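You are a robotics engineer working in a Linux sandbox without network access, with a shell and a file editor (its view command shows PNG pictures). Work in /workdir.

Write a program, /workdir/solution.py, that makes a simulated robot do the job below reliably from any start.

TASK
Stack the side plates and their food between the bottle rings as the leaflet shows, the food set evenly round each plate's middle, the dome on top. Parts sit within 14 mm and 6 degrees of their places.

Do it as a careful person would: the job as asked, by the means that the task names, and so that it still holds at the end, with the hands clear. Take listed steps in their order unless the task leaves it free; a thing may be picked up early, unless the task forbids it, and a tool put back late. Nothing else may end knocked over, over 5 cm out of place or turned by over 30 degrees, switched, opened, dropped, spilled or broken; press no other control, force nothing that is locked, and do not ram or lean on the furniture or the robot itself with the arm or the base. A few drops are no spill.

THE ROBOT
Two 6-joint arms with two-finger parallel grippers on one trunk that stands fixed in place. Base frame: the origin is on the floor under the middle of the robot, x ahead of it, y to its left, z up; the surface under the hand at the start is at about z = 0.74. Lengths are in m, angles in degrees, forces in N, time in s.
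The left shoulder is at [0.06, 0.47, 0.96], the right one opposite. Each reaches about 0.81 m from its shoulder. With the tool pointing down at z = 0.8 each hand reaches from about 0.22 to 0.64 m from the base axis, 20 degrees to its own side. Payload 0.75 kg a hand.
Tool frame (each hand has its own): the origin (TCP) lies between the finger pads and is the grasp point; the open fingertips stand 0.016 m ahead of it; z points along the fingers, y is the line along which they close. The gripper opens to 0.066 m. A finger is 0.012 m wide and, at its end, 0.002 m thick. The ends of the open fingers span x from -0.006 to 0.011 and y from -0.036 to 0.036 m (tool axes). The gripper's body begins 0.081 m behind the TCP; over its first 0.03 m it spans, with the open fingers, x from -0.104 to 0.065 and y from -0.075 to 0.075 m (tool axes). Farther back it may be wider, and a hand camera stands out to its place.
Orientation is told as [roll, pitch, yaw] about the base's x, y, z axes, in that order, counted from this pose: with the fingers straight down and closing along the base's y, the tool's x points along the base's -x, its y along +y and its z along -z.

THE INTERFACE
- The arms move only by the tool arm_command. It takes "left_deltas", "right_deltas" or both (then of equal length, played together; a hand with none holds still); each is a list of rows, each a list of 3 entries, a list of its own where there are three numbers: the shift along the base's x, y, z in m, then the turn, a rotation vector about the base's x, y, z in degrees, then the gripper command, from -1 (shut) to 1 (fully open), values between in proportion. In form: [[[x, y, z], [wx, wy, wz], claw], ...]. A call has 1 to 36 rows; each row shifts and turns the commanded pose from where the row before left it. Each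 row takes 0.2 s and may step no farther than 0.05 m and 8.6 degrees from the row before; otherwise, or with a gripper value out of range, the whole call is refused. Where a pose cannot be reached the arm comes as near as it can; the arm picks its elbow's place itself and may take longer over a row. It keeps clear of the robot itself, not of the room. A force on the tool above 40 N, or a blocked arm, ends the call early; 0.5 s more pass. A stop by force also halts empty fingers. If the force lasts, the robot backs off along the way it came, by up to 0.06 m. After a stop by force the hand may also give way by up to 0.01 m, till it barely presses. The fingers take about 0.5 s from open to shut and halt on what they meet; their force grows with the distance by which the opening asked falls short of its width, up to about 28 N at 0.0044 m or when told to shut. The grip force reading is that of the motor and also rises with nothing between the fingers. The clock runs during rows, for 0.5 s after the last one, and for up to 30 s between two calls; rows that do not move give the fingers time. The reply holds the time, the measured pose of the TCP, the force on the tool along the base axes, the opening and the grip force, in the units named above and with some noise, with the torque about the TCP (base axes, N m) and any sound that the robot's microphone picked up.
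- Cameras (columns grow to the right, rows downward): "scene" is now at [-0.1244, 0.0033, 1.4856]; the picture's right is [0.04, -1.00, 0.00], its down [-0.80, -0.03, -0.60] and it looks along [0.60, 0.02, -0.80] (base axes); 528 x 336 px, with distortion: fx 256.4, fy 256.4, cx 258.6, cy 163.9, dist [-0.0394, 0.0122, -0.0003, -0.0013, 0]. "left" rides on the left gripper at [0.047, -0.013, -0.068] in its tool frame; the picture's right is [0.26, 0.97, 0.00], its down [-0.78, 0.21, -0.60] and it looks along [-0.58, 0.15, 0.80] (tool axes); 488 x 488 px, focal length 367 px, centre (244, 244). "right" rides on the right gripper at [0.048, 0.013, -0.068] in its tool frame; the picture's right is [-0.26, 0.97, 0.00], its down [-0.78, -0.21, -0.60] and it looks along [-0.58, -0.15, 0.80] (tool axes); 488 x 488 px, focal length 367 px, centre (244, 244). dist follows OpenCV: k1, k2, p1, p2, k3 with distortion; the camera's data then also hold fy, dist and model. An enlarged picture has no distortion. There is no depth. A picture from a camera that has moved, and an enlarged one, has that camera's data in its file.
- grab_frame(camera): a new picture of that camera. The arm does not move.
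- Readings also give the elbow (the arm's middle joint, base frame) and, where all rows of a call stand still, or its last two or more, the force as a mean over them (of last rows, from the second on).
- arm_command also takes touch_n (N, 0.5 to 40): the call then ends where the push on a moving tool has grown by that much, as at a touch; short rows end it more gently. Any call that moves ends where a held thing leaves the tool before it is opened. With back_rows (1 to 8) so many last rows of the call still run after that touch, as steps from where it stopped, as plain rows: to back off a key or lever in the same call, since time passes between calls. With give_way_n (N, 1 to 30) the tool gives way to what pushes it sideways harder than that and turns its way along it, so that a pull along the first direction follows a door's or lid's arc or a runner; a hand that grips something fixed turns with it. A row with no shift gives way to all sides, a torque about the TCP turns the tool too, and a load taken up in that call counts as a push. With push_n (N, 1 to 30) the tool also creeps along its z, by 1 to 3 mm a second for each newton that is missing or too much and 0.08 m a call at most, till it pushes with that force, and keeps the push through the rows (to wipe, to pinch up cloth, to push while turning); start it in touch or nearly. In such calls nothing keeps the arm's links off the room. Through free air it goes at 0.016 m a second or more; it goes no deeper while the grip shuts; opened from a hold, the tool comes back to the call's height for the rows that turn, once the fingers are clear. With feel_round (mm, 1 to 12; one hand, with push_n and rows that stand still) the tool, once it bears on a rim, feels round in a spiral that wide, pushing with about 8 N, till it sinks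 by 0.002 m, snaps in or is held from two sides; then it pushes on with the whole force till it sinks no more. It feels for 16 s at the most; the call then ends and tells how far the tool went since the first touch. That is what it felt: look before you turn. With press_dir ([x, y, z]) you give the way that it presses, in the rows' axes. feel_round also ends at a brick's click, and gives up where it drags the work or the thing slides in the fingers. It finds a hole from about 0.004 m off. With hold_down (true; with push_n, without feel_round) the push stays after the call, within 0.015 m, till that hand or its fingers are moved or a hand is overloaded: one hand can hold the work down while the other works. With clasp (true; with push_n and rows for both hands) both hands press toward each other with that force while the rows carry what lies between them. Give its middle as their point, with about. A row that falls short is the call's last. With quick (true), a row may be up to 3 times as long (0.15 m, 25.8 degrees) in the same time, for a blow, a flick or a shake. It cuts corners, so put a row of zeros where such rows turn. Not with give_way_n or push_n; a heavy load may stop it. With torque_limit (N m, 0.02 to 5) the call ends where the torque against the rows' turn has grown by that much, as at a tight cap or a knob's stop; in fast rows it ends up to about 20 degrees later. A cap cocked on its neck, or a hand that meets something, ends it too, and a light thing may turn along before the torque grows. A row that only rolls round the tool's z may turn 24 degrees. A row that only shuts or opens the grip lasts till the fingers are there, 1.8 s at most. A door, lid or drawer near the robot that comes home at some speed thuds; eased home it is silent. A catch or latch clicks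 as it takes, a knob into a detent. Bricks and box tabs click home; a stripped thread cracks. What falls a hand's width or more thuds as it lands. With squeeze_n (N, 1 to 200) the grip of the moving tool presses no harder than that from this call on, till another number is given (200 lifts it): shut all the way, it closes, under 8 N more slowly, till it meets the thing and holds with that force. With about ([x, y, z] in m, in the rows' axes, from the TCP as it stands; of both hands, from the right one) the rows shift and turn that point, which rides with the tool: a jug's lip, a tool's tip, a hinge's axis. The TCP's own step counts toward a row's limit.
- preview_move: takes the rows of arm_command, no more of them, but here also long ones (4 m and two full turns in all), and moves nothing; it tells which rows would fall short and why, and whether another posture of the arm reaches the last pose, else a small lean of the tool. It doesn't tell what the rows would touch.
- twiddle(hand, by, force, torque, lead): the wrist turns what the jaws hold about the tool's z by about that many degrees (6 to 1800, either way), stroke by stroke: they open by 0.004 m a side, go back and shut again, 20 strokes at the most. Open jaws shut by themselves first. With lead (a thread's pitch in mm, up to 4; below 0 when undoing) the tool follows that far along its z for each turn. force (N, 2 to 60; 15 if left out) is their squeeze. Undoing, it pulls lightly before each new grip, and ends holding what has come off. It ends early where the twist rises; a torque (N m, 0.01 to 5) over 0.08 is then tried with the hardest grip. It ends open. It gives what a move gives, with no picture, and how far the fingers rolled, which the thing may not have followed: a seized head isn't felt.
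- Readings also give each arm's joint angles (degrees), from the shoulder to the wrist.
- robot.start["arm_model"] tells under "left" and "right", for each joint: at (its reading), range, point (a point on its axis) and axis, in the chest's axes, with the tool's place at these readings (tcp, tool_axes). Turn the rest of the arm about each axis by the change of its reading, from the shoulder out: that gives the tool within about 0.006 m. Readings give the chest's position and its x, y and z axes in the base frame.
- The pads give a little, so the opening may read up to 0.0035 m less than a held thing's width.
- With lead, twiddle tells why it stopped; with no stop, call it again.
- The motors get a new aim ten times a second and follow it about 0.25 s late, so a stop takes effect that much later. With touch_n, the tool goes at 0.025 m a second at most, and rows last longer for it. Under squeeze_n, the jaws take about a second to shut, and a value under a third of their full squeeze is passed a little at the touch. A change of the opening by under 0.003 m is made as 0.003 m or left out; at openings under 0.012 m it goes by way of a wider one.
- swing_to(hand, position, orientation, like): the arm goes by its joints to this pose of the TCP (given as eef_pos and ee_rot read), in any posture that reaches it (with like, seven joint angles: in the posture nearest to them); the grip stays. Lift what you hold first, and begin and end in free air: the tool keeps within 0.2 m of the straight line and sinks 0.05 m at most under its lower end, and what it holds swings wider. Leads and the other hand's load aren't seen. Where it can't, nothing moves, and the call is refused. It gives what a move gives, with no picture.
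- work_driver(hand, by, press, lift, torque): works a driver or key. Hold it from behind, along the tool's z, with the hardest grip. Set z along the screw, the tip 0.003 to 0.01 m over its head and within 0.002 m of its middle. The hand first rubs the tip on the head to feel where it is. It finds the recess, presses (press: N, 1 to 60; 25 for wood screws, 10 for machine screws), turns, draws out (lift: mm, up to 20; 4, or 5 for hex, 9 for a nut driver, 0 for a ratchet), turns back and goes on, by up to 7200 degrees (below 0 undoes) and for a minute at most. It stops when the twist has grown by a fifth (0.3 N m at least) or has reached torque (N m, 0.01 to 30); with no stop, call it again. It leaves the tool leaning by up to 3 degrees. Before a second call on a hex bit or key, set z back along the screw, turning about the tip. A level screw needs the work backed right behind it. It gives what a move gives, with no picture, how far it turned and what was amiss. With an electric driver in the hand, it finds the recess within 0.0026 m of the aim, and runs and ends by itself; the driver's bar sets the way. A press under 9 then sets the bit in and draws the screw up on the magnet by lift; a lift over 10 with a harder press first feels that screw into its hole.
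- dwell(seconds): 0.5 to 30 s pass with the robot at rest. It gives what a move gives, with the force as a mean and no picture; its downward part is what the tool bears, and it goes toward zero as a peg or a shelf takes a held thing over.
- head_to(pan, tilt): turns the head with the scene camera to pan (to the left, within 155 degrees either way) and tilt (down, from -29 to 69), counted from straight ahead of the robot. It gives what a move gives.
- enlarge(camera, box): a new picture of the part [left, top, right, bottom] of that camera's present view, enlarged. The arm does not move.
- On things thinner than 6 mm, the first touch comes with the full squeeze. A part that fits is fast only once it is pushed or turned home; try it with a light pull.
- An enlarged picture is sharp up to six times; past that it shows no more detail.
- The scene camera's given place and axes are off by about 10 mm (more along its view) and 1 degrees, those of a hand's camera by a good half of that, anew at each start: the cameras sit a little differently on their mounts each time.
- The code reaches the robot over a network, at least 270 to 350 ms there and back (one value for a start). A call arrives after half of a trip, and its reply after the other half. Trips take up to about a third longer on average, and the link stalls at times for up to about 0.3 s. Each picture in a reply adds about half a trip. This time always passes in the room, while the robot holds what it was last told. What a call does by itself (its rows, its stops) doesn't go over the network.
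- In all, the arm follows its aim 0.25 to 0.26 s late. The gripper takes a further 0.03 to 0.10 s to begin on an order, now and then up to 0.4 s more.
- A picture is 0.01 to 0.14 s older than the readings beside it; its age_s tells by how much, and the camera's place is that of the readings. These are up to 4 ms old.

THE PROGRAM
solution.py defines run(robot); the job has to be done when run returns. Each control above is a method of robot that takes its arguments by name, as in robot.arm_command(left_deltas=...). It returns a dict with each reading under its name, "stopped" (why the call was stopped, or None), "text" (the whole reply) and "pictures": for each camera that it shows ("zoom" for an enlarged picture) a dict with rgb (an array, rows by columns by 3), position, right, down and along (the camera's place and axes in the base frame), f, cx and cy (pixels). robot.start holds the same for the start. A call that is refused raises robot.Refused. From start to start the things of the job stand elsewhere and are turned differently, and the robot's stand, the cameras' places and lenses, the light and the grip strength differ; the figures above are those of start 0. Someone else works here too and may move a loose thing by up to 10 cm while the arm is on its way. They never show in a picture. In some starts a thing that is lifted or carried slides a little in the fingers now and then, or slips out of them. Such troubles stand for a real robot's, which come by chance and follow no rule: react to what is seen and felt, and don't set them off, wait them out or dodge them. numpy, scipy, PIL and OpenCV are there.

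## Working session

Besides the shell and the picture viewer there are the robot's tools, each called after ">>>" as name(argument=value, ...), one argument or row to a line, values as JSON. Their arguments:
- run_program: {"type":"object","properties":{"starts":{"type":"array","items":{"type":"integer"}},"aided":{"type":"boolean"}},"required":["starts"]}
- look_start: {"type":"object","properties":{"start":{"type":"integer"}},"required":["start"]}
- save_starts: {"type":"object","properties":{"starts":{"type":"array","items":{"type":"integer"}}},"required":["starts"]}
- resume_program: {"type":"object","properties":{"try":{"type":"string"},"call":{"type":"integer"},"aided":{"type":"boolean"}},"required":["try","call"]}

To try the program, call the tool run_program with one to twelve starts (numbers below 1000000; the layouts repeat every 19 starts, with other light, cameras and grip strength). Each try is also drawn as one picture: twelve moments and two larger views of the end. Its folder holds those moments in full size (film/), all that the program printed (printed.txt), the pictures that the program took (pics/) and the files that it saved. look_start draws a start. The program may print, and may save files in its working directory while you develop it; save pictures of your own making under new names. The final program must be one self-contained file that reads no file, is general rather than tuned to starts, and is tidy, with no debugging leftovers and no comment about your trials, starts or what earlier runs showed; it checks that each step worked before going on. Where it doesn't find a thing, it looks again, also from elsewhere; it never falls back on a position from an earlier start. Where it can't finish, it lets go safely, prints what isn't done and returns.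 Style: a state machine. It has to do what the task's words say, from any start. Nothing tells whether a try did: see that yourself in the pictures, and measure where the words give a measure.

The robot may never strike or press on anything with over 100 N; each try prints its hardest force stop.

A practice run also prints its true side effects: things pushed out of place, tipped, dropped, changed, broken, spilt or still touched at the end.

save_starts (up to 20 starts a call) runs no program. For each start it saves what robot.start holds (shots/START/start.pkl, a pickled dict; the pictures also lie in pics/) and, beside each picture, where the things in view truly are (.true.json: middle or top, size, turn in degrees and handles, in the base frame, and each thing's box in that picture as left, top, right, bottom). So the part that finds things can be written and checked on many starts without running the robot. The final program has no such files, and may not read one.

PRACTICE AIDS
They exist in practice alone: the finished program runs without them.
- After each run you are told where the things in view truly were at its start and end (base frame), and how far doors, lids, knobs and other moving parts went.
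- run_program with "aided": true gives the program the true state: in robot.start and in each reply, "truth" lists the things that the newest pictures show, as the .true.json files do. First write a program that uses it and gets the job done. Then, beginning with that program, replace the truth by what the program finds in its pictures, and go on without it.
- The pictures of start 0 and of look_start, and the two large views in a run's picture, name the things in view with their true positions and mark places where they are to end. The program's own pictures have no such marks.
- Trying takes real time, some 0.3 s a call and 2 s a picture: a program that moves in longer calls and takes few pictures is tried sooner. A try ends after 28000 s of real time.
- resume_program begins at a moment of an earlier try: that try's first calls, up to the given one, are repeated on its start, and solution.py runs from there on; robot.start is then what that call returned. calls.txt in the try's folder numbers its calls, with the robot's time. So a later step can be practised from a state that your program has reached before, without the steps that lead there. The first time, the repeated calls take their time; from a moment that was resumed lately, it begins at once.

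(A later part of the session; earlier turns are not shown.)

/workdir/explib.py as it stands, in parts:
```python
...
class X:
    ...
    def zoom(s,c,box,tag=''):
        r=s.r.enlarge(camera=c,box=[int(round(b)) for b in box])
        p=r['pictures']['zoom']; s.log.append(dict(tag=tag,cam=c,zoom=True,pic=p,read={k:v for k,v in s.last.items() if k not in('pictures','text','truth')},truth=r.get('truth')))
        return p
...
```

View /workdir/start0/pics/000_scene.png

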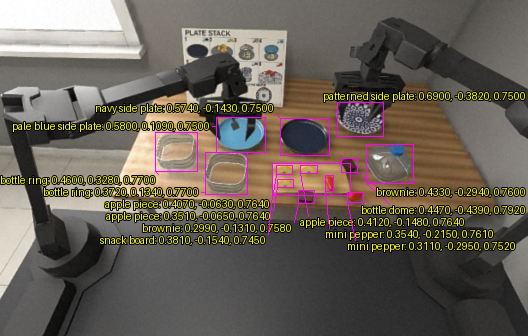

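View /workdir/v/leaf_full.png

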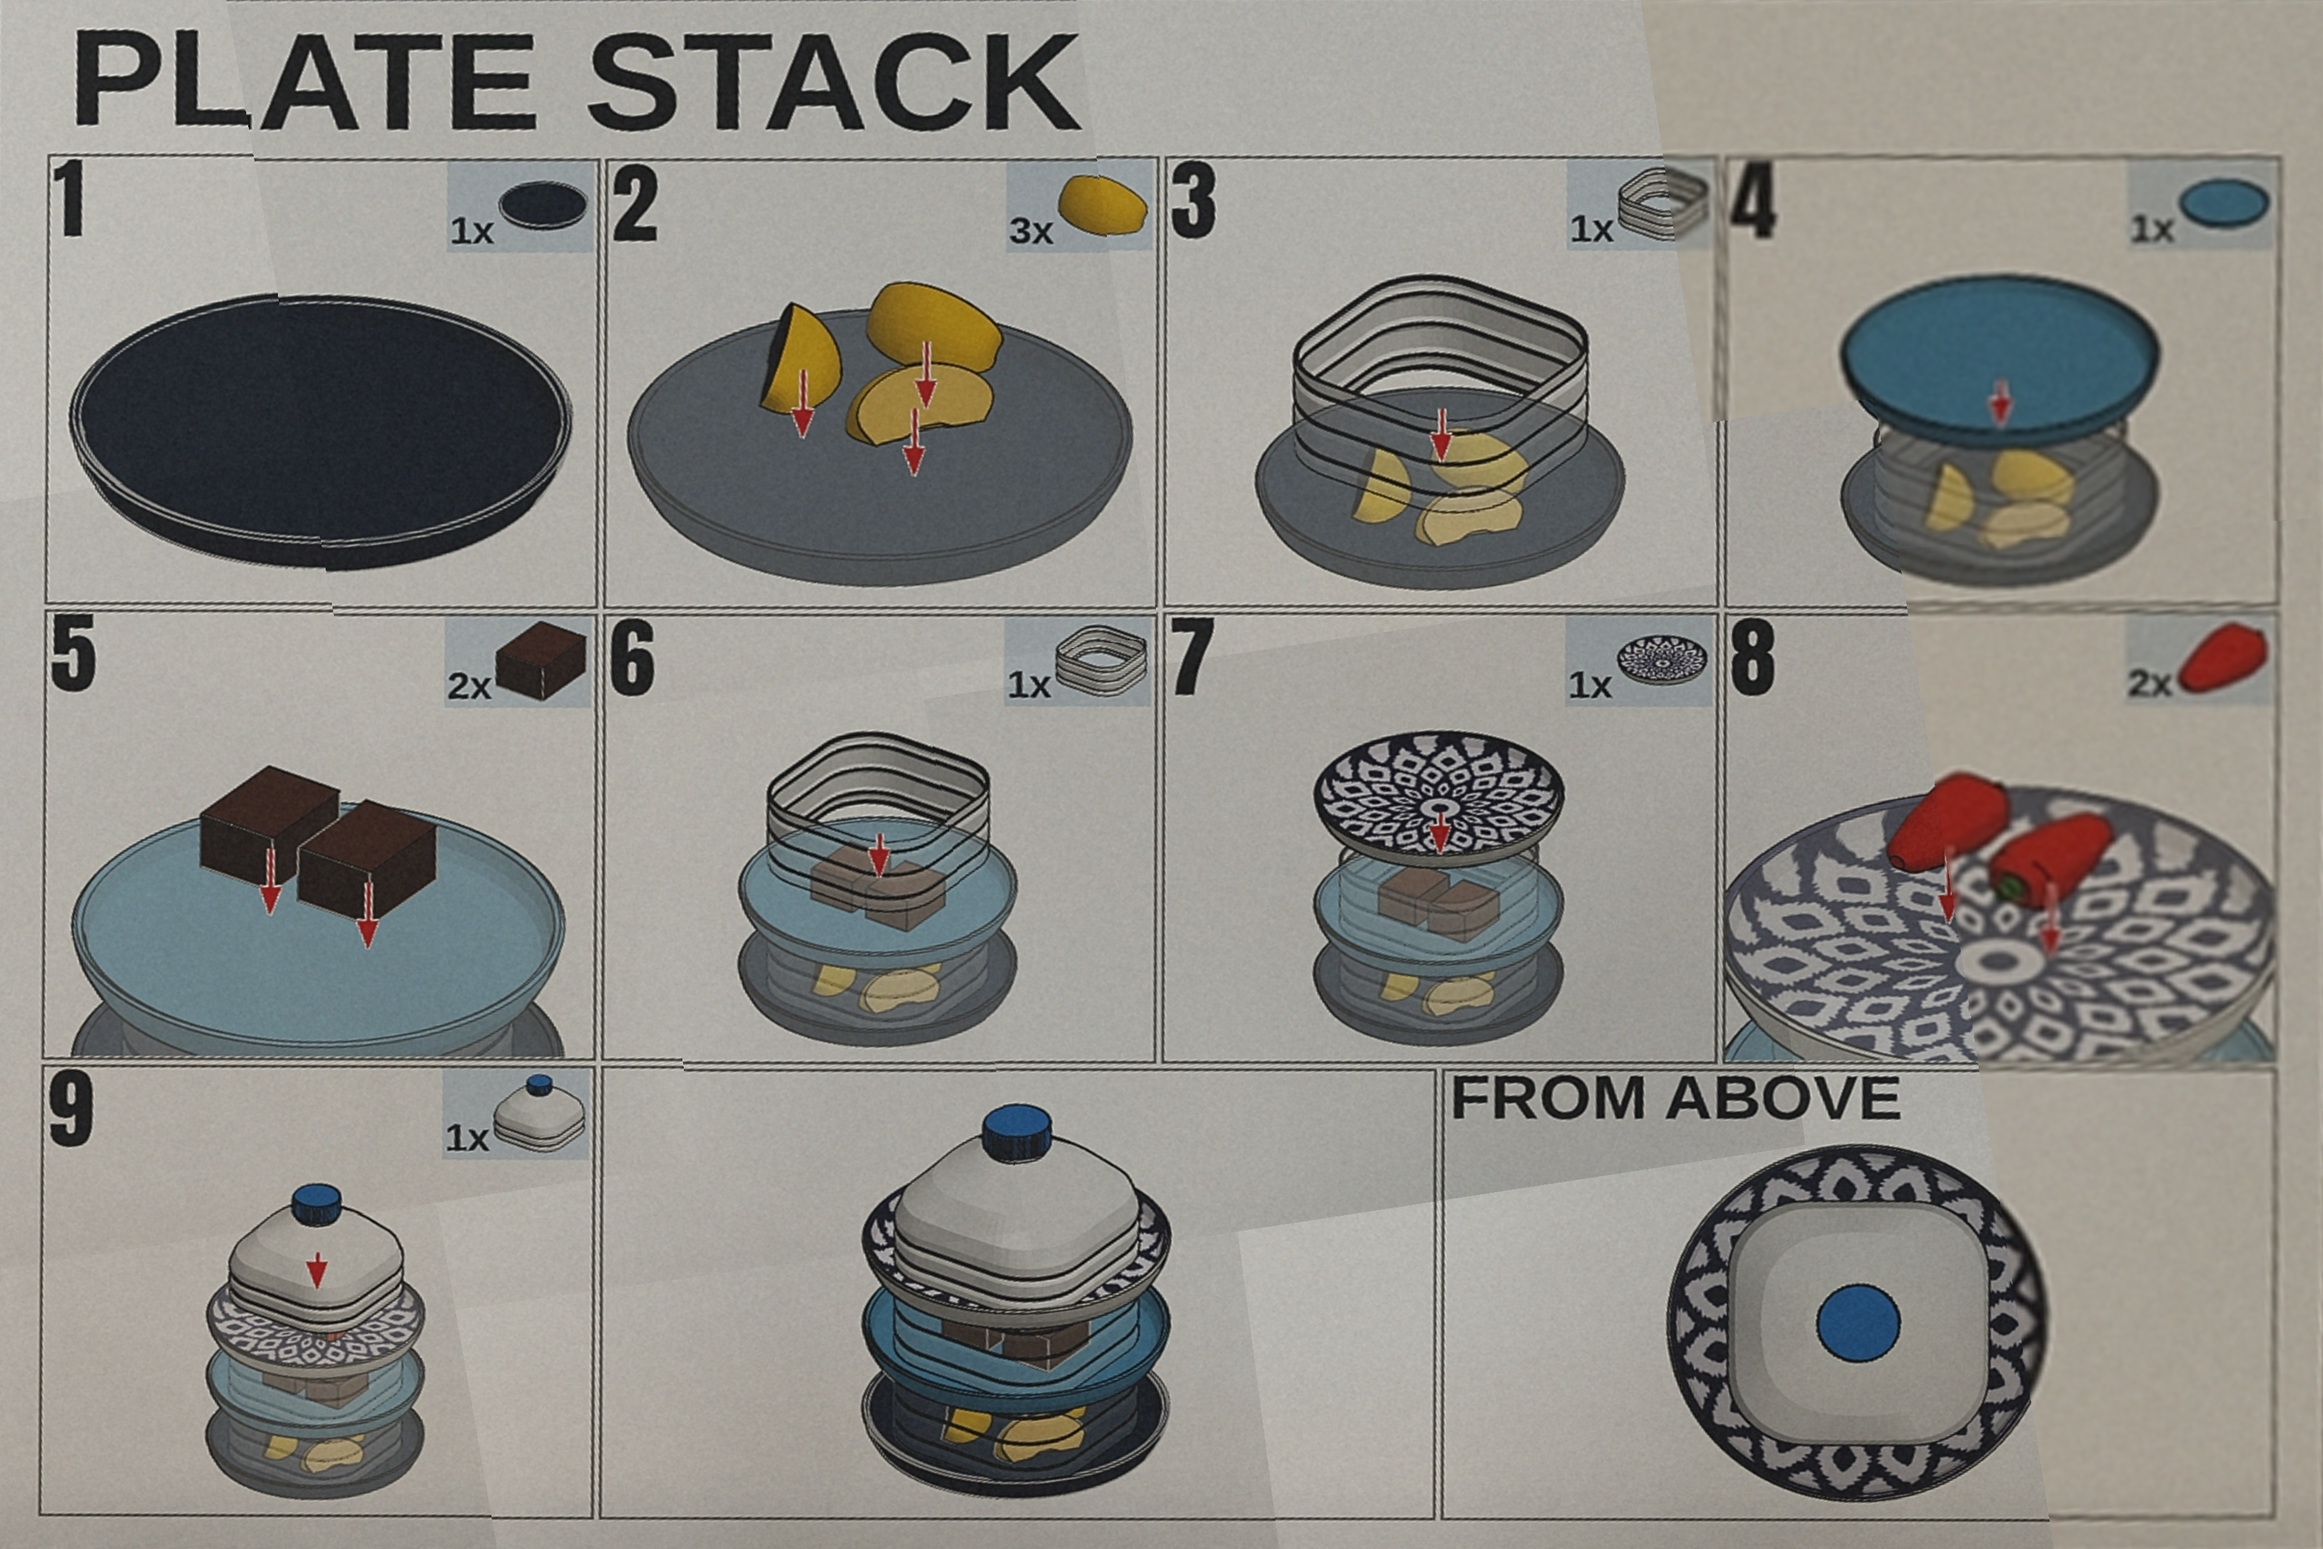

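```bash
cd /workdir && head -12 runs/007_start4/calls.txt | cut -c1-220; cat runs/007_start4/pics/*_zoom.json | head -c 900; echo; ls runs/007_start4/pics | head; python3 -c "
import cv2;print(cv2.imread(sorted(__import__('glob').glob('runs/007_start4/pics/*zoom.png'))[1]).shape)"; cat e5.py | head -30; python3 - <<'E'
import pickle
L=pickle.load(open('/workdir/runs/007_start4/log.pkl','rb'))
print(L[0].keys()); print({k:v for k,v in L[1]['pic'].items() if k!='rgb'})
E
```

```text
1 4.0 s arm_command
2 5.5 s head_to
3 5.8 s grab_frame
4 6.4 s enlarge
5 7.0 s enlarge
6 7.6 s enlarge
7 8.1 s enlarge
8 8.7 s enlarge
9 9.2 s enlarge
10 9.8 s enlarge
11 10.3 s enlarge
12 11.0 s enlarge
{"position": [-0.1181, -0.0, 1.4936], "right": [-0.0005, -1.0, 0.0], "down": [-0.7432, 0.0004, -0.6691], "along": [0.6691, -0.0004, -0.7432], "f": 662.3, "cx": 532.7, "cy": 129.0, "age_s": 0.074}{"position": [-0.1181, -0.0, 1.4936], "right": [-0.0005, -1.0, 0.0], "down": [-0.7432, 0.0004, -0.6691], "along": [0.6691, -0.0004, -0.7432], "f": 669.3, "cx": 227.2, "cy": 129.0, "age_s": 0.086}{"position": [-0.1181, -0.0, 1.4936], "right": [-0.0005, -1.0, 0.0], "down": [-0.7432, 0.0004, -0.6691], "along": [0.6691, -0.0004, -0.7432], "f": 652.7, "cx": -74.3, "cy": 129.2, "age_s": 0.093}{"position": [-0.1181, -0.0, 1.4936], "right": [-0.0005, -1.0, 0.0], "down": [-0.7432, 0.0004, -0.6691], "along": [0.6691, -0.0004, -0.7432], "f": 1283.8, "cx": 303.3, "cy": 202.7, "age_s": 0.074}{"position": [-0.1181, -0.0, 1.4936], "right": [-0.0005, -1.0, 0.0], "down": [-0.7432, 0.0004, -0.6691], "along": [0.66
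000_left.json
000_left.png
000_right.json
000_right.png
000_scene.json
000_scene.png
004_scene.json
004_scene.png
005_zoom.json
005_zoom.png
(335, 528, 3)
def run(robot):
    x=X(robot); h='right'; rng=np.random.default_rng(1); LOG=[]
    def do(p,R,tag,hold=1,step=0.03):
        rows=x.rows(h,p,R,hold=hold,step=step); r=x.send(h,rows)
        LOG.append(dict(tag=tag,rows=rows,p=np.array(p),R=R,read={k:v for k,v in r.items() if k not in('pictures',)}))
    LOG.append(dict(tag='start',rows=[],read={k:v for k,v in robot.start.items() if k not in('pictures',)}))
    for k in range(10):
        r=rng.uniform(.38,.58); a=np.radians(rng.uniform(0,50)); p=shoulder(h)+[r*np.cos(a),r*np.sin(a),0.01]
        R=Rz(rng.uniform(-50,70))@Ry(rng.uniform(-12,12))@Rx(rng.uniform(-12,12))@R0
        for i in range(4): do(p,R,f'go{i}')
        if k%3==0:
            for d in(1,3):
                rr=x.upd(robot.dwell(seconds=d)); LOG.append(dict(tag='dwell',rows=[],p=p,R=R,read={k:v for k,v in rr.items() if k!='pictures'}))
        p=p-[0,0,.06]
        for i in range(4): do(p,R,f'down{i}',step=0.012)
        p=p+np.r_[rng.normal(0,.004,2),0]
        for i in range(3): do(p,R,f'side{i}')
        do(p+[0,0,.06],R,'up')
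    pickle.dump(LOG,open('servo.pkl','wb'))
dict_keys(['tag', 'cam', 'pic', 'read', 'truth'])
{'position': array([-0.1181, -0.    ,  1.4936]), 'right': array([-5.e-04, -1.e+00,  0.e+00]), 'down': array([-7.432e-01,  4.000e-04, -6.691e-01]), 'along': array([ 6.691e-01, -4.000e-04, -7.432e-01]), 'f': 662.3, 'cx': 532.7, 'cy': 129.0, 'age_s': 0.074}
```

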